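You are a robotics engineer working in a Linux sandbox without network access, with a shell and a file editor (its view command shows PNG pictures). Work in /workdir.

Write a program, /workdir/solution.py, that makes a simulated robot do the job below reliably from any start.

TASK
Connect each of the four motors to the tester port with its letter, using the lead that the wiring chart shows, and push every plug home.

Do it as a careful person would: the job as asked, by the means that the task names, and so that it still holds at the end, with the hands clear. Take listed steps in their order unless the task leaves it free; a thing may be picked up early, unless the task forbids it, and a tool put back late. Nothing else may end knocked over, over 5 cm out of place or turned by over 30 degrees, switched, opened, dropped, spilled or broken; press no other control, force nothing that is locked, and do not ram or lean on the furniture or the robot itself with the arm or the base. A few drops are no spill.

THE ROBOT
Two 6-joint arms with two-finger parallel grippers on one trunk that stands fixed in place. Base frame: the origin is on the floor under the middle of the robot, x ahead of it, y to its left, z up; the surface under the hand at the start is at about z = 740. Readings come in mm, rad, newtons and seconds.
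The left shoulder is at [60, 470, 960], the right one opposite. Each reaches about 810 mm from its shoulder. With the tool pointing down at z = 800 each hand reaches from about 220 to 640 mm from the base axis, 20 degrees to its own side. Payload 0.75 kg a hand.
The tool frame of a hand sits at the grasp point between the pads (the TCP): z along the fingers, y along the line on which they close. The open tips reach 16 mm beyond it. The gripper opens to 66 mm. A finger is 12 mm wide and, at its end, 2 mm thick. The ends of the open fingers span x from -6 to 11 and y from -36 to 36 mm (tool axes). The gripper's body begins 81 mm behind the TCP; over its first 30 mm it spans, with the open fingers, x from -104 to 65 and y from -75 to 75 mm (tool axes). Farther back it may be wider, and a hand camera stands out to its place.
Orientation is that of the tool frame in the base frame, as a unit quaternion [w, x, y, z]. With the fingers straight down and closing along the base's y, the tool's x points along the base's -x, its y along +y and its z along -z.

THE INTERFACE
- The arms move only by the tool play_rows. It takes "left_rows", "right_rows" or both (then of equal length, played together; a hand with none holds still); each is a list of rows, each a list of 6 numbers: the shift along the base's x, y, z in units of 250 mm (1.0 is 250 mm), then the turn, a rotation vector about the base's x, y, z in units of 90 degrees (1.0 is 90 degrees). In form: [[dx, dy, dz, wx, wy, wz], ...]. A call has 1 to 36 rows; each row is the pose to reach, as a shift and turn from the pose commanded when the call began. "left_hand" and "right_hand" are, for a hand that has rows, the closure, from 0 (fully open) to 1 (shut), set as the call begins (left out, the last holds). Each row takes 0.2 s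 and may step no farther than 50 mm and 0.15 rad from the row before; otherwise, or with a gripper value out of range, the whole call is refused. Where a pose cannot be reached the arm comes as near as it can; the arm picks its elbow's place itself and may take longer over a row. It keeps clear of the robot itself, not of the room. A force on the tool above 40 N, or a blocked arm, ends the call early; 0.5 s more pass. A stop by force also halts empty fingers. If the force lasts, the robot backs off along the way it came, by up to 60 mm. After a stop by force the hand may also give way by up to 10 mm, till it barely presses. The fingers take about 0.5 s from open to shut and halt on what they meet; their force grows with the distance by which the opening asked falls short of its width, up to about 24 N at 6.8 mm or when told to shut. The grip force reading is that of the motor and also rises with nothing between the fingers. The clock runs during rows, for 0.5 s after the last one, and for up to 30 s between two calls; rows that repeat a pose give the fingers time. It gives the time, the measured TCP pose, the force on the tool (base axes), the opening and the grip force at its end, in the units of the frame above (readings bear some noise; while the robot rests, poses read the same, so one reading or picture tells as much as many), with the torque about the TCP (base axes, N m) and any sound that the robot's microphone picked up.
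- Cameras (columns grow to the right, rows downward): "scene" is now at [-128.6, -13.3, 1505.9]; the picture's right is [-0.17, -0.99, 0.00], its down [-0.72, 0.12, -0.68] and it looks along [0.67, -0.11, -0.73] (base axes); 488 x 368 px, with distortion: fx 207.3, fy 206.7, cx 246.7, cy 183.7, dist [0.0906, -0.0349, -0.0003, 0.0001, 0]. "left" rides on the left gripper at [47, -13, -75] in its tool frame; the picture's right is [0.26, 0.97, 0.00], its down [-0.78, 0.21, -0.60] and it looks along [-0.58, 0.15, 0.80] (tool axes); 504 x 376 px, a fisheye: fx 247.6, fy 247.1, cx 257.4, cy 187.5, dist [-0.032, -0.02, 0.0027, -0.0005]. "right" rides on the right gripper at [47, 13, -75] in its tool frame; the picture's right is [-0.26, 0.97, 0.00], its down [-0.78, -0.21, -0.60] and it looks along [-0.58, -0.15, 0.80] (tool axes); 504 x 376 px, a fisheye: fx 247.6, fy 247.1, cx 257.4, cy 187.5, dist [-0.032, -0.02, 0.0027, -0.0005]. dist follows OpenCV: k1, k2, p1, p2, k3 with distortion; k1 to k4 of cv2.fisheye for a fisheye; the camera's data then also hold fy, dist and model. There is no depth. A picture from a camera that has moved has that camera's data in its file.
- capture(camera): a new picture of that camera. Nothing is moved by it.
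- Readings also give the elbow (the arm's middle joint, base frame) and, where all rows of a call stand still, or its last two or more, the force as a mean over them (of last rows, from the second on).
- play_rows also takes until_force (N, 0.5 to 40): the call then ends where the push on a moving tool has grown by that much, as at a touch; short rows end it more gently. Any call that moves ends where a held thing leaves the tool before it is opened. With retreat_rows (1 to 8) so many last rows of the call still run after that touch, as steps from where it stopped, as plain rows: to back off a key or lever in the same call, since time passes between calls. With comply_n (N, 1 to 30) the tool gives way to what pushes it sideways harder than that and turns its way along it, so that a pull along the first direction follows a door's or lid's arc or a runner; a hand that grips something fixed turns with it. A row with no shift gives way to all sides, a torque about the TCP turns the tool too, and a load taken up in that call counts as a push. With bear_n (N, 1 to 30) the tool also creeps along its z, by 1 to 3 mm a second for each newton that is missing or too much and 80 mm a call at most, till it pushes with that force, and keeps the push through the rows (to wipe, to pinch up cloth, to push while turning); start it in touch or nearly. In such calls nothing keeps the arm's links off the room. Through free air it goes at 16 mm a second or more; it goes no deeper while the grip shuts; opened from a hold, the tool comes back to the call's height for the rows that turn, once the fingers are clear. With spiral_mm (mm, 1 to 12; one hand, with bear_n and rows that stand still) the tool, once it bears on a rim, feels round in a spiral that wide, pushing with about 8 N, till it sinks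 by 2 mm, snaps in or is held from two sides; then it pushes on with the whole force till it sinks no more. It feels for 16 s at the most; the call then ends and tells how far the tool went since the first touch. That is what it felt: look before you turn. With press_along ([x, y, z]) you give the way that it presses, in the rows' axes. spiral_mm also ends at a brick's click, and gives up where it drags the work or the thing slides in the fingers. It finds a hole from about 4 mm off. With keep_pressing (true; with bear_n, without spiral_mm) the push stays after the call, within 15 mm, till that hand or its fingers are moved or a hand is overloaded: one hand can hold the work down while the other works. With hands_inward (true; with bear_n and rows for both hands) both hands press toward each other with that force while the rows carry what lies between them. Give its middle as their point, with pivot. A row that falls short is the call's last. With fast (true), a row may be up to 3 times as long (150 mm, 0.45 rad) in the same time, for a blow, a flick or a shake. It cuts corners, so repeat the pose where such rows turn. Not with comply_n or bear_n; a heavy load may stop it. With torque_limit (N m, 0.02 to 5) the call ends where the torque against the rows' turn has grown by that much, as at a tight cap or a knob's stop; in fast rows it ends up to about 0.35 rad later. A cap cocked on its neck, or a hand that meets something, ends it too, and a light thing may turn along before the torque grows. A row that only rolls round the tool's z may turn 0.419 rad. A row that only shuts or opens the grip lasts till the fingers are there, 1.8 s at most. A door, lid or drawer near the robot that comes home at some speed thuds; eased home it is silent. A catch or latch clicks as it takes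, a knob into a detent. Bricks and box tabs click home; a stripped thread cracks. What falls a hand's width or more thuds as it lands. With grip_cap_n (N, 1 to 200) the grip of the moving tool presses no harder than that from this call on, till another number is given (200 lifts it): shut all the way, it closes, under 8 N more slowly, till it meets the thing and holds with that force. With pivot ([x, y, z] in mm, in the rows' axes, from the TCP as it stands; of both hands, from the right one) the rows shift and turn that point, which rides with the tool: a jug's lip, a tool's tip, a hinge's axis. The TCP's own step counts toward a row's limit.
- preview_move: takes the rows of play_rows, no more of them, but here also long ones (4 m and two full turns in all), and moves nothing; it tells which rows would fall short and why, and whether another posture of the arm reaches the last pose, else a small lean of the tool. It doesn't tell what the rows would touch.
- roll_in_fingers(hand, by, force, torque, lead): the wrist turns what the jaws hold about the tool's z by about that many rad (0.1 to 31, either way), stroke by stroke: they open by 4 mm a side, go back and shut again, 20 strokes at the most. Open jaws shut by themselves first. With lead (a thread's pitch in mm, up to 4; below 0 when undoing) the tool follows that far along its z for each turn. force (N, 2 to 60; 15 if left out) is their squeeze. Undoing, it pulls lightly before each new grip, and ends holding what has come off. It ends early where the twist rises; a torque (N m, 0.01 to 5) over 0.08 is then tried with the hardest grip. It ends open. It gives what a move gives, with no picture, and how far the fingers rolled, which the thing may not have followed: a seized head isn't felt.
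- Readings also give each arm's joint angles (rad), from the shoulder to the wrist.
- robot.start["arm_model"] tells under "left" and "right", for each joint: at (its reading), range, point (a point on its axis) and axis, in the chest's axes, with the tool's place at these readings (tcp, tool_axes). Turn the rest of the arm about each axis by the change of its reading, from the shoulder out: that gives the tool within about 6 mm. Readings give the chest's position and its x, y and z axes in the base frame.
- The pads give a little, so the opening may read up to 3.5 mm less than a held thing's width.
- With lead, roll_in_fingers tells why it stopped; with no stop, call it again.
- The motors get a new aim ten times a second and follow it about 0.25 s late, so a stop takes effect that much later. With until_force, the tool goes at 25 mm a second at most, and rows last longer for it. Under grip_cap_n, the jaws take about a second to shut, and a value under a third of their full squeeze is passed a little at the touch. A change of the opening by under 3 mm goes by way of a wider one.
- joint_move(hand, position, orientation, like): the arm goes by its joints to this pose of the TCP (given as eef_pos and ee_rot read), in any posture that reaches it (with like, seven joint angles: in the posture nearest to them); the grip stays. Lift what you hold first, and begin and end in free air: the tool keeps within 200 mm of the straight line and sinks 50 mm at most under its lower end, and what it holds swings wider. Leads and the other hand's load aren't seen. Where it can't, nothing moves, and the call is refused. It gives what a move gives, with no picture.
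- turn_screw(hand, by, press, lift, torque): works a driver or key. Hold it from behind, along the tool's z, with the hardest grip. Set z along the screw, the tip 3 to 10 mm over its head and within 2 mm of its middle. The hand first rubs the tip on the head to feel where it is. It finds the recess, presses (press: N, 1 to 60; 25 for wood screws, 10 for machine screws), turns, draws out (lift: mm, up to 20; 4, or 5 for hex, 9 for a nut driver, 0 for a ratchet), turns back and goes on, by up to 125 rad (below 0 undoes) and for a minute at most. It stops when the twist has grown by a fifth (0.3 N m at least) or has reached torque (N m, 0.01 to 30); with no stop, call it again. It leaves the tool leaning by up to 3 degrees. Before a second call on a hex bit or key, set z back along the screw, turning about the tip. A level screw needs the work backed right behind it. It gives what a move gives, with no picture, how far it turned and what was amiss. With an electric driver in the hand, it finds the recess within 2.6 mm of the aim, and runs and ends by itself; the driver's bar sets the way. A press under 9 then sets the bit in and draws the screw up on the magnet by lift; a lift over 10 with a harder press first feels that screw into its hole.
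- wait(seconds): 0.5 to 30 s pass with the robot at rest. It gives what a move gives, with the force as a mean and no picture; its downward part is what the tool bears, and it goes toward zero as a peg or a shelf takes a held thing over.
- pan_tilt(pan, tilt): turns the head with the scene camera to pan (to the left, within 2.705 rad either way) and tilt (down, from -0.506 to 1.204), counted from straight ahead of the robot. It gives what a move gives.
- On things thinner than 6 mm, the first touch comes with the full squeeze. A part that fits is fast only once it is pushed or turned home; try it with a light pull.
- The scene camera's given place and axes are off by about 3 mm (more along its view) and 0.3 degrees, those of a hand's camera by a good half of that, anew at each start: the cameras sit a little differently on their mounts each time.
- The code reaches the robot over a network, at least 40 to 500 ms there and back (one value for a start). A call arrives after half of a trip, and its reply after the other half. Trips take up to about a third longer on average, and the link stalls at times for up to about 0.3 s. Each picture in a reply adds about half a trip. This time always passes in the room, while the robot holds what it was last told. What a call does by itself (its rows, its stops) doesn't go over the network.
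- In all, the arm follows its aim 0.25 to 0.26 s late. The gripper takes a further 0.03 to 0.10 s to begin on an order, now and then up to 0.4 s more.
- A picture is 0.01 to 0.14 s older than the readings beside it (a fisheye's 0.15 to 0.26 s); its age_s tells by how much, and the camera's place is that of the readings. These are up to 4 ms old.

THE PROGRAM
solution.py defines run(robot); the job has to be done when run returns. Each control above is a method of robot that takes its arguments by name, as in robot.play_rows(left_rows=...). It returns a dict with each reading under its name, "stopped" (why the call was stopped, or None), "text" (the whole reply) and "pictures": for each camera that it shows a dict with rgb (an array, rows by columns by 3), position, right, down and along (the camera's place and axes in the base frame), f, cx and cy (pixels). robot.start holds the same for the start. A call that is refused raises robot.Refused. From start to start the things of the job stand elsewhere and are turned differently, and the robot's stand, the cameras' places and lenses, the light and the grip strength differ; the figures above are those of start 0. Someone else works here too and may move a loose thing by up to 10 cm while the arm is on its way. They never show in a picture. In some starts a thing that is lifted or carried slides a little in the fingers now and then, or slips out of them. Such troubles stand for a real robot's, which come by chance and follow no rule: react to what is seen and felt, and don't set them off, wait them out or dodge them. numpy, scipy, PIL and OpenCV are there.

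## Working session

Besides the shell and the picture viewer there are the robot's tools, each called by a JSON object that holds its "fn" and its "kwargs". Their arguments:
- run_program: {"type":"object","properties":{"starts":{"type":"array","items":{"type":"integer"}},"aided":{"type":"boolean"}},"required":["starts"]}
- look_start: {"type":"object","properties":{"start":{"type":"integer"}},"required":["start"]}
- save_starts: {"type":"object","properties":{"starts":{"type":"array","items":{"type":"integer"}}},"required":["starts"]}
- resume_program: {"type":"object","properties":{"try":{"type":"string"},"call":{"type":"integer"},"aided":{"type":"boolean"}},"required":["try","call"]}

Start 0 reads:
time_s: 0.0
left_eef_pos: [334.7, 111.6, 1004.4]
left_ee_rot: [-0.004, 0.002, 1.0, 0.007]
left_contact_force: [-0.4, 0.5, 0.8]
left_moment: [0.0, 0.01, 0.01]
left_opening: 65.9
left_grasp_force: 0.1
left_joint angles: [0.918, 0.339, 0.0, 1.297, 0.0, 1.524, 0.913]
left_elbow: [155.1, 346.0, 1222.9]
right_eef_pos: [320.0, -147.6, 1010.3]
right_ee_rot: [-0.006, -0.002, 1.0, -0.005]
right_contact_force: [-0.2, 0.3, -0.3]
right_moment: [0.02, 0.0, -0.02]
right_opening: 65.9
right_grasp_force: 0.1
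right_joint angles: [0.89, 0.204, 0.0, 1.473, 0.003, 1.482, 0.887]
right_elbow: [135.1, -377.9, 1242.0]
chest position: [0.1, -0.0, 960.1]
chest axes: [[1.0, 0.0, 0.0], [0.0, 1.0, 0.0], [0.0, 0.0, 1.0]]
head pan, tilt: [-0.168, 0.824]
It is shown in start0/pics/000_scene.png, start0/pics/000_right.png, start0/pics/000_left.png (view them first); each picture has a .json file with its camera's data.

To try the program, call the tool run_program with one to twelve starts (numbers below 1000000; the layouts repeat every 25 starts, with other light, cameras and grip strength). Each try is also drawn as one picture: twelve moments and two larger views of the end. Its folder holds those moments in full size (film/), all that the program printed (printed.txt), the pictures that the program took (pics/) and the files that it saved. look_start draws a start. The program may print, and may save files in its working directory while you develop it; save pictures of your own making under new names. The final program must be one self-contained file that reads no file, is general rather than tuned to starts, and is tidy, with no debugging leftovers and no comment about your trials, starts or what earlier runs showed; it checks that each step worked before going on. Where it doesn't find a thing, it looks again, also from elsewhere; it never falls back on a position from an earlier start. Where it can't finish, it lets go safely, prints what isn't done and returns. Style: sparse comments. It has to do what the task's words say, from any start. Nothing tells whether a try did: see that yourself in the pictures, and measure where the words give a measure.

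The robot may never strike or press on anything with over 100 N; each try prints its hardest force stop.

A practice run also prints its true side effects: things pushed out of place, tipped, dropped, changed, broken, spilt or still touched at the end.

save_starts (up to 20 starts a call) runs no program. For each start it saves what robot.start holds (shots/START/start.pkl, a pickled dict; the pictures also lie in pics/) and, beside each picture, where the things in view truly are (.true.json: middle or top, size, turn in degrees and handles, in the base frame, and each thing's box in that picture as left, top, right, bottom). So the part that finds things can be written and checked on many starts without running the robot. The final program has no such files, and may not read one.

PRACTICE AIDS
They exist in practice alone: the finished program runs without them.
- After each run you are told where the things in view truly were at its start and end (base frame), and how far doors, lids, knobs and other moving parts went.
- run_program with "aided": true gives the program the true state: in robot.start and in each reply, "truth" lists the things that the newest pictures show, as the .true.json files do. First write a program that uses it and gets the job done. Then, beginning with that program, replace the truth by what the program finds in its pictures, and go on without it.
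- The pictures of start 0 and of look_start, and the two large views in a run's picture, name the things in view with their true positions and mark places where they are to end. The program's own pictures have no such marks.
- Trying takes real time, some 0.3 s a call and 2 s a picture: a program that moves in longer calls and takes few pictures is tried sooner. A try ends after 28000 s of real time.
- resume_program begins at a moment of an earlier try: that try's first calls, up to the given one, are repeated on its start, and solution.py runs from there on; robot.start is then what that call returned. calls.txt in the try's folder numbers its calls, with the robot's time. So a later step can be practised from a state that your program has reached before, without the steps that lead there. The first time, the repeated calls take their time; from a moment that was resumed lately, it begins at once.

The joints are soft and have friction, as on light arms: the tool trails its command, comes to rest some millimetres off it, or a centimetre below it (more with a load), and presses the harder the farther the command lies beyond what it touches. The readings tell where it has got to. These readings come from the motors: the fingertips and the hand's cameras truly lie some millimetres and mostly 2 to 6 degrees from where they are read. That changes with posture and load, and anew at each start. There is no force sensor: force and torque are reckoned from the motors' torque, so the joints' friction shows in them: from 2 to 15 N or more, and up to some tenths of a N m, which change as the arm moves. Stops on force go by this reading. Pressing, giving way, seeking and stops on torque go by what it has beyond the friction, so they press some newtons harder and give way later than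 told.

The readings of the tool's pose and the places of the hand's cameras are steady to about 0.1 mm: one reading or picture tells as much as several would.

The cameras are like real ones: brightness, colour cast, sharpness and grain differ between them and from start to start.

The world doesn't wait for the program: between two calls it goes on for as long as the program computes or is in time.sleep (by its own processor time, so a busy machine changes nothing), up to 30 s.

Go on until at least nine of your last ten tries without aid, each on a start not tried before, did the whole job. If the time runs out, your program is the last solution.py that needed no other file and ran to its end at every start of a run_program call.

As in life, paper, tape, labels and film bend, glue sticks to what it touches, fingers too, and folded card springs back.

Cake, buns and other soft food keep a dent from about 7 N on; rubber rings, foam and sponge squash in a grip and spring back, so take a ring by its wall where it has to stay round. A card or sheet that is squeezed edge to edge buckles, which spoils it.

```bash
cd /workdir; ls -laR . | head -50; cat start0/pics/*.json; nproc; free -g; python3 -c "import cv2, scipy, numpy; print(cv2.__version__, scipy.__version__, numpy.__version__)"; python3 --version
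```

```text
.:
total 16
drwxr-xr-x  4 agent agent 4096 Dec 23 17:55 .
drwxr-xr-x 22 root  root  4096 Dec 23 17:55 ..
drwxr-xr-x  2 agent agent 4096 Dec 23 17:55 pics
drwxr-xr-x  3 agent agent 4096 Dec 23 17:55 start0

./pics:
total 8
drwxr-xr-x 2 agent agent 4096 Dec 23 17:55 .
drwxr-xr-x 4 agent agent 4096 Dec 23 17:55 ..

./start0:
total 12
drwxr-xr-x 3 agent agent 4096 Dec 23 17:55 .
drwxr-xr-x 4 agent agent 4096 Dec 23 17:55 ..
drwxr-xr-x 2 agent agent 4096 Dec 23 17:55 pics

./start0/pics:
total 820
drwxr-xr-x 2 agent agent   4096 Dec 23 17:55 .
drwxr-xr-x 3 agent agent   4096 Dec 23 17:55 ..
-rw-r--r-- 1 agent agent    270 Jan  1  1970 000_left.json
-rw-r--r-- 1 agent agent 325423 Jan  1  1970 000_left.png
-rw-r--r-- 1 agent agent    273 Jan  1  1970 000_right.json
-rw-r--r-- 1 agent agent 264120 Jan  1  1970 000_right.png
-rw-r--r-- 1 agent agent    277 Jan  1  1970 000_scene.json
-rw-r--r-- 1 agent agent 223197 Jan  1  1970 000_scene.png
{"position": [287.7, 97.9, 1080.6], "right": [-0.2516, 0.9677, 0.0154], "down": [0.7819, 0.1939, 0.5925], "along": [0.5703, 0.1612, -0.8055], "f": 247.6, "cx": 257.4, "cy": 187.5, "fy": 247.1, "dist": [-0.032, -0.02, 0.0027, -0.0005], "model": "fisheye", "age_s": 0.203}{"position": [274.2, -134.5, 1085.6], "right": [0.2536, 0.9672, -0.0147], "down": [0.7832, -0.1965, 0.5899], "along": [0.5677, -0.1611, -0.8073], "f": 247.6, "cx": 257.4, "cy": 187.5, "fy": 247.1, "dist": [-0.032, -0.02, 0.0027, -0.0005], "model": "fisheye", "age_s": 0.21}{"position": [-128.6, -13.3, 1505.9], "right": [-0.1671, -0.9859, 0.0], "down": [-0.7234, 0.1226, -0.6795], "along": [0.6699, -0.1135, -0.7337], "f": 207.3, "cx": 246.7, "cy": 183.7, "fy": 206.7, "dist": [0.0906, -0.0349, -0.0003, 0.0001, 0], "model": "radial", "age_s": 0.026}2
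               total        used        free      shared  buff/cache   available
Mem:               3           0           3           0           0           3
Swap:              0           0           0
4.12.0 1.16.1 2.3.5
Python 3.13.15
```

View /workdir/start0/pics/000_scene.png

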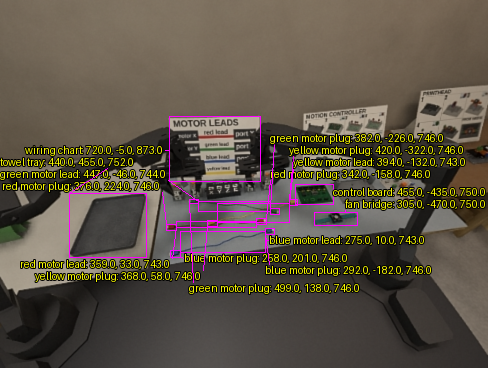

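View /workdir/start0/pics/000_right.png

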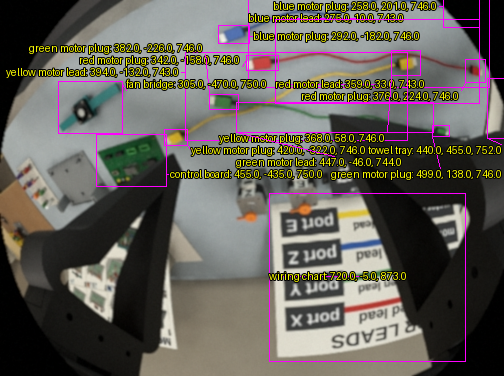

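View /workdir/start0/pics/000_left.png

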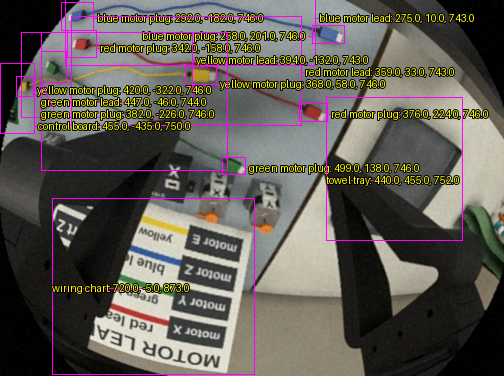

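{"fn": "save_starts", "kwargs": {"starts": [0,1,2,3,4,5,6,7,8,9,10,11,12,13,14,15,16,17,18,19]}}

```text
shots/0: start.pkl, pics/000_scene.true.json, pics/000_right.true.json, pics/000_left.true.json
shots/1: start.pkl, pics/000_scene.true.json, pics/000_right.true.json, pics/000_left.true.json
shots/2: start.pkl, pics/000_scene.true.json, pics/000_right.true.json, pics/000_left.true.json
shots/3: start.pkl, pics/000_scene.true.json, pics/000_right.true.json, pics/000_left.true.json
shots/4: start.pkl, pics/000_scene.true.json, pics/000_right.true.json, pics/000_left.true.json
shots/5: start.pkl, pics/000_scene.true.json, pics/000_right.true.json, pics/000_left.true.json
shots/6: start.pkl, pics/000_scene.true.json, pics/000_right.true.json, pics/000_left.true.json
shots/7: start.pkl, pics/000_scene.true.json, pics/000_right.true.json, pics/000_left.true.json
shots/8: start.pkl, pics/000_scene.true.json, pics/000_right.true.json, pics/000_left.true.json
shots/9: start.pkl, pics/000_scene.true.json, pics/000_right.true.json, pics/000_left.true.json
shots/10: start.pkl, pics/000_scene.true.json, pics/000_right.true.json, pics/000_left.true.json
shots/11: start.pkl, pics/000_scene.true.json, pics/000_right.true.json, pics/000_left.true.json
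shots/12: start.pkl, pics/000_scene.true.json, pics/000_right.true.json, pics/000_left.true.json
shots/13: start.pkl, pics/000_scene.true.json, pics/000_right.true.json, pics/000_left.true.json
shots/14: start.pkl, pics/000_scene.true.json, pics/000_right.true.json, pics/000_left.true.json
shots/15: start.pkl, pics/000_scene.true.json, pics/000_right.true.json, pics/000_left.true.json
shots/16: start.pkl, pics/000_scene.true.json, pics/000_right.true.json, pics/000_left.true.json
shots/17: start.pkl, pics/000_scene.true.json, pics/000_right.true.json, pics/000_left.true.json
shots/18: start.pkl, pics/000_scene.true.json, pics/000_right.true.json, pics/000_left.true.json
shots/19: start.pkl, pics/000_scene.true.json, pics/000_right.true.json, pics/000_left.true.json
```

{"fn": "look_start", "kwargs": {"start": 1}}

```text
time_s: 0.0
left_eef_pos: [361.7, 301.7, 1029.7]
left_ee_rot: [-0.005, 0.002, 1.0, 0.004]
left_contact_force: [-0.3, 0.7, -0.8]
left_moment: [0.01, -0.06, -0.04]
left_opening: 66.1
left_grasp_force: 0.0
left_joint angles: [0.51, -0.031, 0.0, 1.71, -0.003, 1.477, 0.508]
left_elbow: [104.0, 446.0, 1262.2]
right_eef_pos: [286.2, -34.0, 1041.0]
right_ee_rot: [-0.003, -0.002, 1.0, -0.007]
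right_contact_force: [0.0, -0.7, -1.3]
right_moment: [0.01, 0.03, -0.02]
right_opening: 66.1
right_grasp_force: 0.0
right_joint angles: [1.093, 0.51, 0.0, 0.899, 0.0, 1.749, 1.087]
right_elbow: [150.8, -294.1, 1193.0]
chest position: [0.1, -0.1, 960.1]
chest axes: [[1.0, 0.0, 0.0], [0.0, 1.0, 0.0], [0.0, 0.0, 1.0]]
head pan, tilt: [0.307, 0.731]
pictures: runs/002_start1/pics/000_scene.png, runs/002_start1/pics/000_right.png, runs/002_start1/pics/000_left.png
```

```bash
cd /workdir; cat shots/0/pics/000_scene.true.json; echo; cat shots/0/pics/000_left.true.json; echo; ls shots/0/pics; python3 -c "
import pickle
d=pickle.load(open('shots/0/start.pkl','rb'))
for k,v in d.items():
    if k=='pictures':
        for c,p in v.items(): print(c,{a:(b if a!='rgb' else b.shape) for a,b in p.items()})
    else: print(k,':',v)
"
```

```text
{"time_s": 0.0, "things": [{"name": "blue motor lead", "centre": [275.0, 10.0, 743.0], "corners": [[260.0, 179.0, 746.0], [290.0, -160.0, 746.0], [290.0, -160.0, 746.0], [260.0, 179.0, 746.0]], "top_z": 746.0, "box": [180, 231, 265, 252]}, {"name": "blue motor plug", "centre": [258.0, 201.0, 746.0], "size": [17.0, 12.0, 32.0], "yaw": 5.0, "tilt": 90, "foot_top_z": [740.0, 752.0], "box": [170, 250, 180, 257]}, {"name": "blue motor plug", "centre": [292.0, -182.0, 746.0], "size": [17.0, 12.0, 32.0], "yaw": -175.0, "tilt": 90, "foot_top_z": [740.0, 752.0], "box": [265, 228, 274, 234]}, {"name": "red motor lead", "centre": [359.0, 33.0, 743.0], "corners": [[344.0, -136.0, 746.0], [344.0, -136.0, 746.0], [374.0, 202.0, 746.0], [374.0, 202.0, 746.0]], "top_z": 746.0, "box": [176, 221, 256, 227]}, {"name": "red motor plug", "centre": [376.0, 224.0, 746.0], "size": [17.0, 12.0, 32.0], "yaw": -5.0, "tilt": 90, "foot_top_z": [740.0, 752.0], "box": [166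, 224, 176, 230]}, {"name": "red motor plug", "centre": [342.0, -158.0, 746.0], "size": [17.0, 12.0, 32.0], "yaw": 175.0, "tilt": 90, "foot_top_z": [740.0, 752.0], "box": [256, 218, 266, 224]}, {"name": "yellow motor lead", "centre": [394.0, -132.0, 743.0], "corners": [[371.0, 36.0, 746.0], [417.0, -300.0, 746.0], [417.0, -300.0, 746.0], [371.0, 36.0, 746.0]], "top_z": 746.0, "box": [217, 203, 289, 222]}, {"name": "yellow motor plug", "centre": [368.0, 58.0, 746.0], "size": [17.0, 12.0, 32.0], "yaw": 8.0, "tilt": 90, "foot_top_z": [740.0, 752.0], "box": [207, 220, 217, 226]}, {"name": "yellow motor plug", "centre": [420.0, -322.0, 746.0], "size": [17.0, 12.0, 32.0], "yaw": -172.0, "tilt": 90, "foot_top_z": [740.0, 752.0], "box": [289, 199, 297, 205]}, {"name": "green motor lead", "centre": [447.0, -46.0, 744.0], "corners": [[390.0, -206.0, 747.0], [390.0, -206.0, 747.0], [494.0, 117.0, 746.0], [494.0, 117.0, 746.0]], "top_z": 748.0, "box": [198, 201, 270, 211]}, {"name": "green motor plug", "centre": [499.0, 138.0, 746.0], "size": [17.0, 12.0, 32.0], "yaw": -14.0, "tilt": 90, "foot_top_z": [740.0, 752.0], "box": [189, 199, 198, 203]}, {"name": "green motor plug", "centre": [382.0, -226.0, 746.0], "size": [17.0, 12.0, 32.0], "yaw": 156.0, "tilt": 88, "foot_top_z": [740.0, 753.0], "box": [270, 208, 279, 214]}, {"name": "control board", "centre": [455.0, -435.0, 750.0], "size": [150.0, 110.0, 19.0], "yaw": -93.0, "tilt": 0, "foot_top_z": [740.0, 759.0], "box": [295, 184, 333, 204]}, {"name": "fan bridge", "centre": [305.0, -470.0, 750.0], "size": [188.0, 46.0, 21.0], "yaw": -87.0, "tilt": 0, "foot_top_z": [740.0, 761.0], "box": [314, 212, 357, 225]}, {"name": "wiring chart", "centre": [720.0, -5.0, 873.0], "size": [420.0, 193.0, 265.0], "yaw": -96.0, "tilt": 0, "foot_top_z":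 [740.0, 1005.0], "box": [169, 116, 260, 181]}, {"name": "towel tray", "centre": [440.0, 455.0, 752.0], "size": [215.0, 265.0, 25.0], "yaw": -90.0, "tilt": 0, "foot_top_z": [740.0, 765.0], "box": [69, 193, 146, 257]}]}
{"time_s": 0.0, "things": [{"name": "blue motor lead", "centre": [275.0, 10.0, 743.0], "corners": [[260.0, 179.0, 746.0], [290.0, -160.0, 746.0], [290.0, -160.0, 746.0], [260.0, 179.0, 746.0]], "top_z": 746.0, "box": [65, -22, 315, 65]}, {"name": "blue motor plug", "centre": [258.0, 201.0, 746.0], "size": [17.0, 12.0, 32.0], "yaw": 5.0, "tilt": 90, "foot_top_z": [740.0, 752.0], "box": [312, 25, 344, 43]}, {"name": "blue motor plug", "centre": [292.0, -182.0, 746.0], "size": [17.0, 12.0, 32.0], "yaw": -175.0, "tilt": 90, "foot_top_z": [740.0, 752.0], "box": [61, 2, 93, 30]}, {"name": "red motor lead", "centre": [359.0, 33.0, 743.0], "corners": [[344.0, -136.0, 746.0], [344.0, -136.0, 746.0], [374.0, 202.0, 746.0], [374.0, 202.0, 746.0]], "top_z": 746.0, "box": [71, 16, 301, 125]}, {"name": "red motor plug", "centre": [376.0, 224.0, 746.0], "size": [17.0, 12.0, 32.0], "yaw": -5.0, "tilt": 90, "foot_top_z": [740.0, 752.0], "box": [299, 103, 327, 121]}, {"name": "red motor plug", "centre": [342.0, -158.0, 746.0], "size": [17.0, 12.0, 32.0], "yaw": 175.0, "tilt": 90, "foot_top_z": [740.0, 752.0], "box": [67, 30, 96, 57]}, {"name": "yellow motor lead", "centre": [394.0, -132.0, 743.0], "corners": [[371.0, 36.0, 746.0], [417.0, -300.0, 746.0], [417.0, -300.0, 746.0], [371.0, 36.0, 746.0]], "top_z": 746.0, "box": [21, 32, 192, 117]}, {"name": "yellow motor plug", "centre": [368.0, 58.0, 746.0], "size": [17.0, 12.0, 32.0], "yaw": 8.0, "tilt": 90, "foot_top_z": [740.0, 752.0], "box": [185, 66, 216, 84]}, {"name": "yellow motor plug", "centre": [420.0, -322.0, 746.0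], "size": [17.0, 12.0, 32.0], "yaw": -172.0, "tilt": 90, "foot_top_z": [740.0, 752.0], "box": [16, 76, 33, 96]}, {"name": "green motor lead", "centre": [447.0, -46.0, 744.0], "corners": [[390.0, -206.0, 747.0], [390.0, -206.0, 747.0], [494.0, 117.0, 746.0], [494.0, 117.0, 746.0]], "top_z": 748.0, "box": [41, 32, 227, 170]}, {"name": "green motor plug", "centre": [499.0, 138.0, 746.0], "size": [17.0, 12.0, 32.0], "yaw": -14.0, "tilt": 90, "foot_top_z": [740.0, 752.0], "box": [222, 157, 245, 174]}, {"name": "green motor plug", "centre": [382.0, -226.0, 746.0], "size": [17.0, 12.0, 32.0], "yaw": 156.0, "tilt": 88, "foot_top_z": [740.0, 753.0], "box": [41, 51, 66, 82]}, {"name": "control board", "centre": [455.0, -435.0, 750.0], "size": [150.0, 110.0, 19.0], "yaw": -93.0, "tilt": 0, "foot_top_z": [740.0, 759.0], "box": [0, 63, 34, 133]}, {"name": "fan bridge", "centre": [305.0, -470.0, 750.0], "size": [188.0, 46.0, 21.0], "yaw": -87.0, "tilt": 0, "foot_top_z": [740.0, 761.0]}, {"name": "wiring chart", "centre": [720.0, -5.0, 873.0], "size": [420.0, 193.0, 265.0], "yaw": -96.0, "tilt": 0, "foot_top_z": [740.0, 1005.0], "box": [52, 198, 254, 374]}, {"name": "towel tray", "centre": [440.0, 455.0, 752.0], "size": [215.0, 265.0, 25.0], "yaw": -90.0, "tilt": 0, "foot_top_z": [740.0, 765.0], "box": [326, 97, 462, 240]}]}
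000_left.json
000_left.png
000_left.true.json
000_right.json
000_right.png
000_right.true.json
000_scene.json
000_scene.png
000_scene.true.json
stopped : None
text : time_s: 0.0
left_eef_pos: [334.7, 111.6, 1004.4]
left_ee_rot: [-0.004, 0.002, 1.0, 0.007]
left_contact_force: [-0.4, 0.5, 0.8]
left_moment: [0.0, 0.01, 0.01]
left_opening: 65.9
left_grasp_force: 0.1
left_joint angles: [0.918, 0.339, 0.0, 1.297, 0.0, 1.524, 0.913]
left_elbow: [155.1, 346.0, 1222.9]
right_eef_pos: [320.0, -147.6, 1010.3]
right_ee_rot: [-0.006, -0.002, 1.0, -0.005]
right_contact_force: [-0.2, 0.3, -0.3]
right_moment: [0.02, 0.0, -0.02]
right_opening: 65.9
right_grasp_force: 0.1
right_joint angles: [0.89, 0.204, 0.0, 1.473, 0.003, 1.482, 0.887]
right_elbow: [135.1, -377.9, 1242.0]
chest position: [0.1, -0.0, 960.1]
chest axes: [[1.0, 0.0, 0.0], [0.0, 1.0, 0.0], [0.0, 0.0, 1.0]]
head pan, tilt: [-0.168, 0.824]
time_s : 0.0
left_eef_pos : [334.7, 111.6, 1004.4]
left_ee_rot : [-0.004, 0.002, 1.0, 0.007]
left_contact_force : [-0.4, 0.5, 0.8]
left_moment : [0.0, 0.01, 0.01]
left_opening : 65.9
left_grasp_force : 0.1
left_joint angles : [0.918, 0.339, 0.0, 1.297, 0.0, 1.524, 0.913]
left_elbow : [155.1, 346.0, 1222.9]
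right_eef_pos : [320.0, -147.6, 1010.3]
right_ee_rot : [-0.006, -0.002, 1.0, -0.005]
right_contact_force : [-0.2, 0.3, -0.3]
right_moment : [0.02, 0.0, -0.02]
right_opening : 65.9
right_grasp_force : 0.1
right_joint angles : [0.89, 0.204, 0.0, 1.473, 0.003, 1.482, 0.887]
right_elbow : [135.1, -377.9, 1242.0]
chest position : [0.1, -0.0, 960.1]
chest axes : [[1.0, 0.0, 0.0], [0.0, 1.0, 0.0], [0.0, 0.0, 1.0]]
head pan, tilt : [-0.168, 0.824]
scene {'position': array([-128.6,  -13.3, 1505.9]), 'right': array([-0.1671, -0.9859,  0.    ]), 'down': array([-0.7234,  0.1226, -0.6795]), 'along': array([ 0.6699, -0.1135, -0.7337]), 'f': 207.3, 'cx': 246.7, 'cy': 183.7, 'fy': 206.7, 'dist': array([ 0.0906, -0.0349, -0.0003,  0.0001,  0.    ]), 'model': 'radial', 'age_s': 0.026, 'rgb': (368, 488, 3)}
right {'position': array([ 274.2, -134.5, 1085.6]), 'right': array([ 0.2536,  0.9672, -0.0147]), 'down': array([ 0.7832, -0.1965,  0.5899]), 'along': array([ 0.5677, -0.1611, -0.8073]), 'f': 247.6, 'cx': 257.4, 'cy': 187.5, 'fy': 247.1, 'dist': array([-0.032 , -0.02  ,  0.0027, -0.0005]), 'model': 'fisheye', 'age_s': 0.21, 'rgb': (376, 504, 3)}
left {'position': array([ 287.7,   97.9, 1080.6]), 'right': array([-0.2516,  0.9677,  0.0154]), 'down': array([0.7819, 0.1939, 0.5925]), 'along': array([ 0.5703,  0.1612, -0.8055]), 'f': 247.6, 'cx': 257.4, 'cy': 187.5, 'fy': 247.1, 'dist': array([-0.032 , -0.02  ,  0.0027, -0.0005]), 'model': 'fisheye', 'age_s': 0.203, 'rgb': (376, 504, 3)}
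arm_model : {'left': {'at': [0.91752, 0.33824, 0.00017, 1.29748, -0.00087, 1.5235, 0.91333], 'range': [[-3.05433, 3.05433], [-1.81514, 1.22173], [0.0, 0.0], [0.03491, 3.10669], [-3.05433, 3.05433], [-1.8326, 2.19911], [-3.05433, 3.05433]], 'point': [[60.0, 470.0, -48.1], [60.0, 470.0, 0.0], [60.0, 470.0, 0.0], [154.6, 346.3, 263.2], [276.0, 187.9, 250.3], [336.6, 108.6, 243.8], [335.6, 110.1, 139.0]], 'axis': [[0.0, 0.0, -1.0], [0.7941, 0.6078, 0.0], [0.0, 0.0, 0.0], [0.7941, 0.6078, 0.0], [-0.6065, 0.7924, 0.0649], [0.7941, 0.6078, 0.0008], [0.01, -0.0145, 0.9998]], 'slides': [False, False, False, False, False, False, False], 'tcp': [334.7, 111.5, 44.1], 'tool_axes': [[-1.0, 0.0034, 0.0093], [0.0036, 0.9999, 0.0144], [-0.0092, 0.0145, -0.9999]]}, 'right': {'at': [0.89082, 0.20333, 0.0, 1.47358, 0.00297, 1.48109, 0.88663], 'range': [[-3.05433, 3.05433], [-1.81514, 1.22173], [0.0, 0.0], [0.03491, 3.10669], [-3.05433, 3.05433], [-1.8326, 2.19911], [-3.05433, 3.05433]], 'point': [[60.0, -470.0, -48.0], [60.0, -470.0, 0.0], [60.0, -470.0, 0.0], [134.8, -377.5, 281.8], [259.8, -222.9, 260.6], [322.3, -145.6, 250.0], [321.0, -146.7, 145.3]], 'axis': [[0.0, 0.0, 1.0], [-0.7776, 0.6288, 0.0], [0.0, 0.0, 0.0], [-0.7776, 0.6288, 0.0], [0.6252, 0.7732, -0.106], [-0.7774, 0.629, 0.0029], [-0.0126, -0.0111, -0.9999]], 'slides': [False, False, False, False, False, False, False], 'tcp': [319.9, -147.8, 50.3], 'tool_axes': [[-0.9999, -0.0031, 0.0119], [-0.0033, 0.9999, -0.011], [-0.0119, -0.0111, -0.9999]]}}
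```

View /workdir/runs/002_start1/pics/000_scene.png

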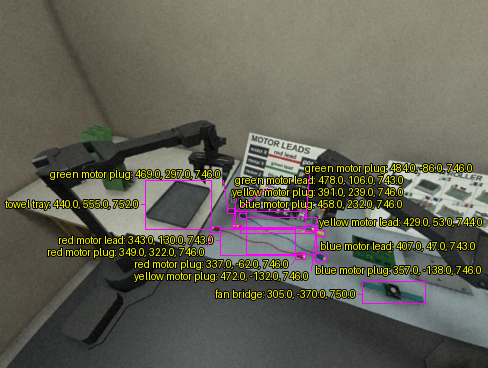

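```bash
cd /workdir; mkdir -p v; python3 -c "
import pickle,cv2,numpy as np
for s in [0,1,2,3]:
    d=pickle.load(open(f'shots/{s}/start.pkl','rb'))
    P=d['pictures']
    a=cv2.resize(P['scene']['rgb'],(504*2,376*2),interpolation=cv2.INTER_CUBIC)
    l=cv2.resize(P['left']['rgb'][::-1,::-1],None,fx=2,fy=2,interpolation=cv2.INTER_CUBIC)
    r=cv2.resize(P['right']['rgb'][::-1,::-1],None,fx=2,fy=2,interpolation=cv2.INTER_CUBIC)
    c=cv2.resize(P['scene']['rgb'][100:288,130:382],(504*2,376*2),interpolation=cv2.INTER_CUBIC)
    im=np.vstack([np.hstack([a,c]),np.hstack([l,r])])
    cv2.imwrite(f'v/s{s}.png',im[...,::-1])
"
```

```text
(no output)
```

View /workdir/v/s0.png

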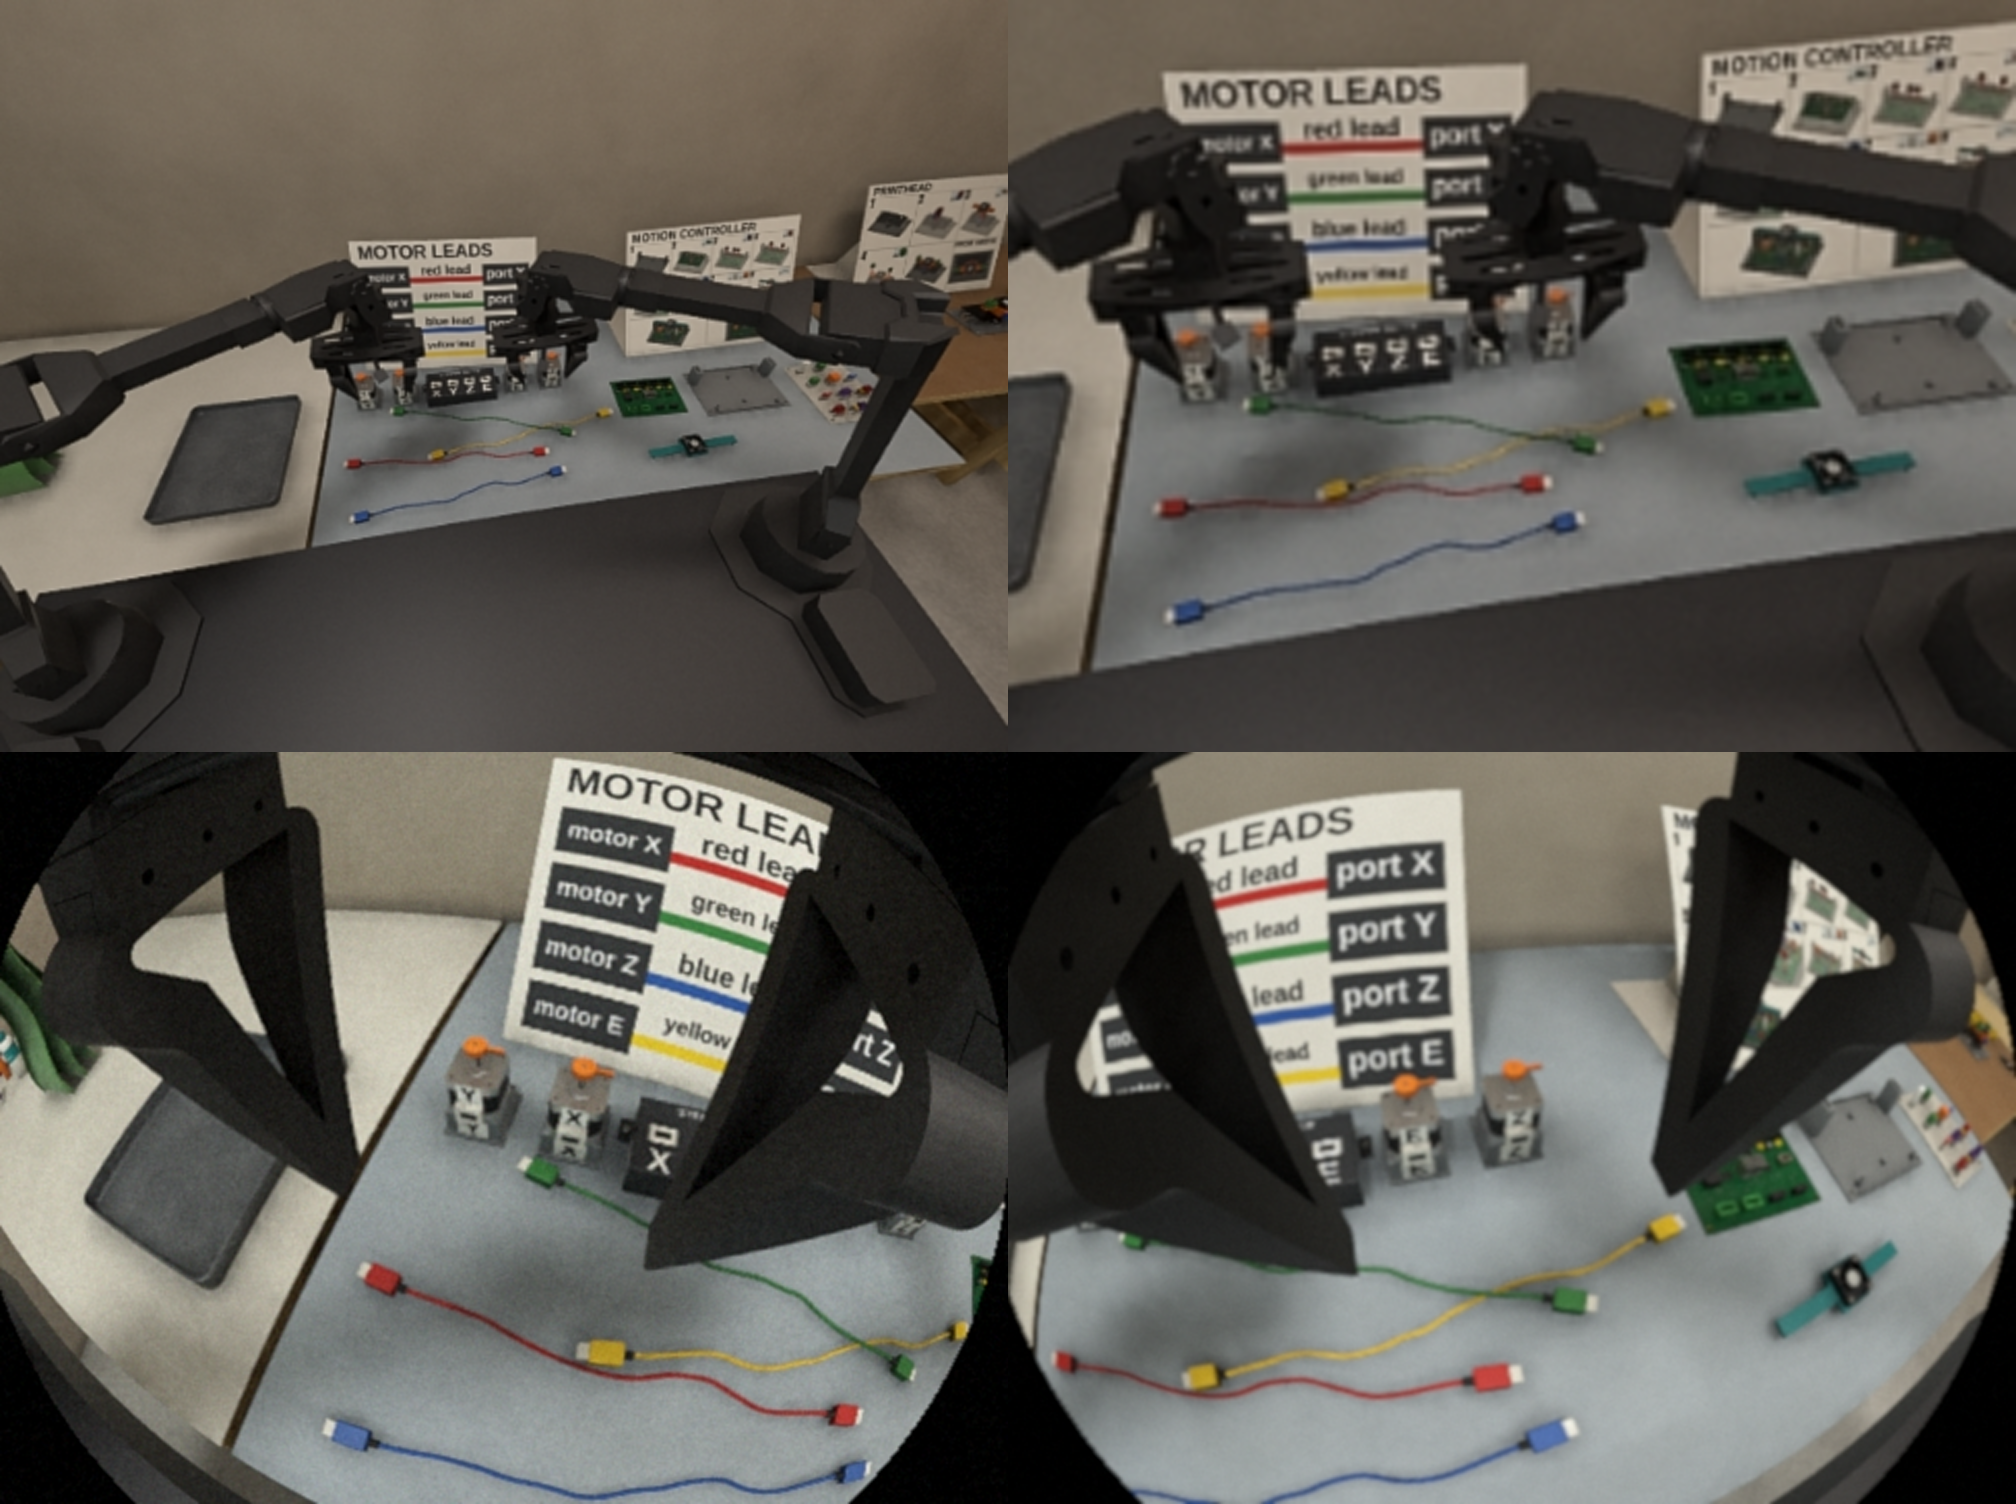

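```bash
cd /workdir; python3 -c "
import pickle,cv2,numpy as np
for g in range(2):
  ims=[]
  for s in range(g*10,g*10+10):
    d=pickle.load(open(f'shots/{s}/start.pkl','rb'))
    P=d['pictures']
    a=cv2.resize(P['scene']['rgb'],(504,376),interpolation=cv2.INTER_CUBIC)
    l=P['left']['rgb'][::-1,::-1]
    r=P['right']['rgb'][::-1,::-1]
    im=np.hstack([l,a,r]).copy()
    cv2.putText(im,str(s),(510,30),0,1,(255,255,0),2)
    ims.append(im)
  cv2.imwrite(f'v/all{g}a.png',np.vstack(ims[:5])[...,::-1])
  cv2.imwrite(f'v/all{g}b.png',np.vstack(ims[5:])[...,::-1])
"
python3 -c "
import json
for s in range(20):
    T={}
    for c in ['scene','left','right']:
        for t in json.load(open(f'/workdir/shots/{s}/pics/000_{c}.true.json'))['things']:
            T[(t['name'],tuple(t['centre']))]=t
    print(s, [(k[0],t['centre'],t.get('yaw')) for k,t in T.items() if 'motor' not in k[0]])
    print('   ', [(k[0].split()[0][0],[int(x) for x in t['centre']],int(t.get('yaw')),t['tilt']) for k,t in T.items() if 'plug' in k[0]])
"
```

```text
0 [('control board', [455.0, -435.0, 750.0], -93.0), ('fan bridge', [305.0, -470.0, 750.0], -87.0), ('wiring chart', [720.0, -5.0, 873.0], -96.0), ('towel tray', [440.0, 455.0, 752.0], -90.0)]
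    [('b', [258, 201, 746], 5, 90), ('b', [292, -182, 746], -175, 90), ('r', [376, 224, 746], -5, 90), ('r', [342, -158, 746], 175, 90), ('y', [368, 58, 746], 8, 90), ('y', [420, -322, 746], -172, 90), ('g', [499, 138, 746], -14, 90), ('g', [382, -226, 746], 156, 88)]
1 [('towel tray', [440.0, 555.0, 752.0], -90.0), ('fan bridge', [305.0, -370.0, 750.0], -87.0)]
    [('b', [458, 232, 746], -15, 90), ('b', [357, -138, 746], 164, 90), ('r', [349, 322, 746], -2, 90), ('r', [337, -62, 746], 178, 90), ('y', [391, 239, 746], 3, 90), ('y', [472, -132, 746], -176, 90), ('g', [469, 297, 746], 6, 90), ('g', [484, -86, 746], -178, 90)]
2 []
    [('b', [242, 273, 746], 6, 90), ('b', [282, -109, 746], -174, 90), ('r', [280, 240, 746], 12, 90), ('r', [358, -136, 746], -168, 90), ('y', [383, 111, 746], 8, 90), ('y', [439, -269, 746], -172, 90), ('g', [452, 172, 746], 0, 90), ('g', [449, -212, 746], 180, 90)]
3 [('control board', [455.0, -435.0, 750.0], -93.0), ('fan bridge', [305.0, -470.0, 750.0], -87.0)]
    [('b', [297, 56, 746], -2, 90), ('b', [246, -324, 746], 169, 90), ('r', [448, 145, 746], 4, 90), ('r', [464, -238, 746], 178, 90), ('y', [303, 180, 746], 13, 90), ('y', [390, -194, 746], -167, 90), ('g', [488, 217, 746], -4, 90), ('g', [429, -161, 746], 174, 90)]
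4 [('towel tray', [440.0, 455.0, 752.0], -90.0), ('fan bridge', [305.0, -470.0, 750.0], -87.0), ('control board', [455.0, -435.0, 750.0], -93.0)]
    [('b', [364, 43, 746], -19, 90), ('b', [239, -320, 746], 161, 90), ('r', [349, 224, 746], 0, 90), ('r', [349, -160, 746], 180, 90), ('y', [418, 80, 746], -14, 90), ('y', [360, -299, 746], 174, 90), ('g', [368, 151, 746], 4, 90), ('g', [425, -228, 746], -174, 90)]
5 [('wiring chart', [713.0, -140.0, 873.0], -96.0)]
    [('b', [259, 190, 746], 0, 90), ('b', [262, -194, 746], -180, 90), ('r', [326, 207, 746], 5, 90), ('r', [348, -176, 746], -178, 90), ('y', [388, 118, 746], -5, 90), ('y', [354, -264, 746], 174, 90), ('g', [479, 105, 746], -9, 90), ('g', [418, -274, 746], 171, 90)]
6 [('control board', [455.0, -435.0, 750.0], -93.0), ('fan bridge', [305.0, -470.0, 750.0], -87.0), ('towel tray', [440.0, 455.0, 752.0], -90.0), ('wiring chart', [719.0, -26.0, 873.0], -81.0)]
    [('b', [313, 139, 746], 2, 90), ('b', [323, -245, 746], -178, 90), ('r', [470, 81, 746], 1, 90), ('r', [472, -303, 746], -179, 90), ('y', [458, 136, 746], -6, 90), ('y', [441, -247, 746], 177, 90), ('g', [496, 165, 746], -2, 90), ('g', [484, -218, 746], 176, 90)]
7 [('control board', [455.0, -485.0, 750.0], -93.0), ('fan bridge', [305.0, -520.0, 750.0], -87.0), ('wiring chart', [721.0, -60.0, 873.0], -74.0)]
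    [('b', [308, 194, 746], -1, 90), ('b', [301, -190, 746], 179, 90), ('r', [362, 193, 746], 1, 90), ('r', [370, -191, 746], -179, 90), ('y', [408, 82, 746], -1, 90), ('y', [400, -302, 746], 179, 90), ('g', [443, 163, 746], 10, 90), ('g', [507, -216, 746], -170, 90)]
8 [('fan bridge', [305.0, -420.0, 750.0], -87.0), ('control board', [455.0, -385.0, 750.0], -93.0), ('towel tray', [440.0, 505.0, 752.0], -90.0), ('wiring chart', [701.0, -59.0, 873.0], -87.0)]
    [('b', [244, 126, 746], 11, 90), ('b', [318, -250, 746], -169, 90), ('r', [296, 271, 746], 9, 90), ('r', [354, -108, 746], -171, 90), ('y', [409, 168, 746], 15, 90), ('y', [506, -203, 746], -162, 90), ('g', [452, 249, 746], 6, 90), ('g', [492, -133, 746], -171, 90)]
9 [('towel tray', [440.0, 355.0, 752.0], -90.0), ('control board', [455.0, -535.0, 750.0], -93.0), ('fan bridge', [305.0, -570.0, 750.0], -87.0)]
    [('b', [275, 11, 746], 6, 90), ('b', [314, -371, 746], -174, 90), ('r', [321, 205, 746], 14, 90), ('r', [484, -139, 750], -145, 89), ('y', [487, 23, 746], -2, 90), ('y', [474, -361, 746], 179, 90), ('g', [435, 96, 746], 7, 90), ('g', [513, -277, 746], -156, 88)]
10 [('towel tray', [440.0, 455.0, 752.0], -90.0), ('control board', [455.0, -435.0, 750.0], -93.0), ('fan bridge', [305.0, -470.0, 750.0], -87.0)]
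    [('b', [297, 183, 746], -1, 90), ('b', [287, -201, 746], 179, 90), ('r', [340, 85, 746], 2, 90), ('r', [356, -299, 746], -178, 90), ('y', [393, 82, 746], 17, 90), ('y', [509, -284, 746], -162, 90), ('g', [508, 239, 746], -4, 90), ('g', [490, -144, 746], -179, 90)]
11 [('towel tray', [440.0, 555.0, 752.0], -90.0), ('control board', [455.0, -335.0, 750.0], -93.0), ('fan bridge', [305.0, -370.0, 750.0], -87.0), ('wiring chart', [703.0, 81.0, 873.0], -95.0)]
    [('b', [282, 227, 746], 1, 90), ('b', [352, -149, 746], -170, 90), ('r', [338, 191, 746], -34, 89), ('r', [283, -164, 746], -157, 90), ('y', [473, 242, 746], -2, 90), ('y', [436, -139, 746], 175, 90), ('g', [401, 301, 746], 6, 90), ('g', [487, -72, 746], -171, 90)]
12 [('towel tray', [440.0, 405.0, 752.0], -90.0)]
    [('b', [270, 184, 746], 5, 90), ('b', [261, -196, 746], 166, 90), ('r', [316, 98, 746], -1, 90), ('r', [308, -285, 746], 179, 90), ('y', [377, 89, 746], -1, 90), ('y', [417, -289, 746], 179, 90), ('g', [425, 139, 746], 15, 90), ('g', [337, -220, 746], 152, 90)]
13 [('control board', [455.0, -535.0, 750.0], -93.0), ('fan bridge', [305.0, -570.0, 750.0], -87.0), ('wiring chart', [707.0, -98.0, 873.0], -87.0), ('towel tray', [440.0, 355.0, 752.0], -90.0)]
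    [('b', [306, -7, 746], -3, 90), ('b', [270, -388, 746], 173, 90), ('r', [259, 29, 746], -6, 90), ('r', [336, -340, 746], -170, 90), ('y', [422, 21, 746], -11, 90), ('y', [384, -361, 746], 175, 90), ('g', [357, 103, 746], -3, 90), ('g', [470, -256, 746], -157, 90)]
14 [('control board', [455.0, -485.0, 750.0], -93.0), ('fan bridge', [305.0, -520.0, 750.0], -87.0), ('wiring chart', [703.0, -30.0, 873.0], -94.0), ('towel tray', [440.0, 405.0, 752.0], -90.0)]
    [('b', [319, 109, 746], 4, 90), ('b', [343, -274, 746], -176, 90), ('r', [464, 103, 746], -2, 90), ('r', [461, -280, 746], -180, 90), ('y', [376, 31, 746], 6, 90), ('y', [414, -351, 746], -174, 90), ('g', [507, 188, 746], -6, 90), ('g', [439, -188, 746], 161, 88)]
15 []
    [('b', [265, 60, 746], 6, 90), ('b', [306, -322, 746], -174, 90), ('r', [460, 128, 746], -3, 90), ('r', [459, -253, 746], 176, 90), ('y', [500, 118, 746], -10, 90), ('y', [407, -253, 746], 173, 90), ('g', [407, 232, 746], 2, 90), ('g', [417, -152, 749], 180, 93)]
16 [('control board', [455.0, -385.0, 750.0], -93.0), ('fan bridge', [305.0, -420.0, 750.0], -87.0), ('wiring chart', [709.0, 56.0, 873.0], -85.0)]
    [('b', [279, 241, 746], -8, 90), ('b', [225, -139, 746], 172, 90), ('r', [340, 218, 746], -10, 90), ('r', [274, -160, 746], 170, 90), ('y', [468, 189, 746], -17, 90), ('y', [358, -179, 746], 163, 90), ('g', [489, 291, 746], -2, 90), ('g', [475, -93, 746], 178, 90)]
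17 [('fan bridge', [305.0, -470.0, 750.0], -87.0), ('control board', [455.0, -435.0, 750.0], -93.0)]
    [('b', [262, 54, 746], 14, 90), ('b', [310, -324, 746], -179, 90), ('r', [341, 202, 746], 10, 90), ('r', [223, -131, 746], 133, 90), ('y', [383, 101, 746], 10, 90), ('y', [459, -274, 746], -174, 90), ('g', [476, 132, 746], -7, 90), ('g', [401, -244, 746], 166, 90)]
18 [('control board', [455.0, -385.0, 750.0], -93.0), ('fan bridge', [305.0, -420.0, 750.0], -87.0), ('towel tray', [440.0, 505.0, 752.0], -90.0)]
    [('b', [307, 153, 746], 6, 90), ('b', [346, -229, 746], -174, 90), ('r', [372, 167, 746], 4, 90), ('r', [437, -211, 746], -166, 90), ('y', [322, 247, 746], 12, 90), ('y', [398, -129, 746], -168, 90), ('g', [483, 189, 746], -2, 90), ('g', [473, -195, 746], 178, 90)]
19 [('control board', [455.0, -435.0, 750.0], -93.0), ('fan bridge', [305.0, -470.0, 750.0], -87.0), ('wiring chart', [713.0, 12.0, 873.0], -82.0), ('towel tray', [440.0, 455.0, 752.0], -90.0)]
    [('b', [305, 176, 746], -1, 90), ('b', [296, -208, 746], 179, 90), ('r', [380, 234, 746], -8, 90), ('r', [329, -147, 746], 172, 90), ('y', [468, 65, 746], -12, 88), ('y', [442, -317, 746], 178, 90), ('g', [429, 181, 746], 3, 90), ('g', [492, -196, 746], -173, 90)]
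```

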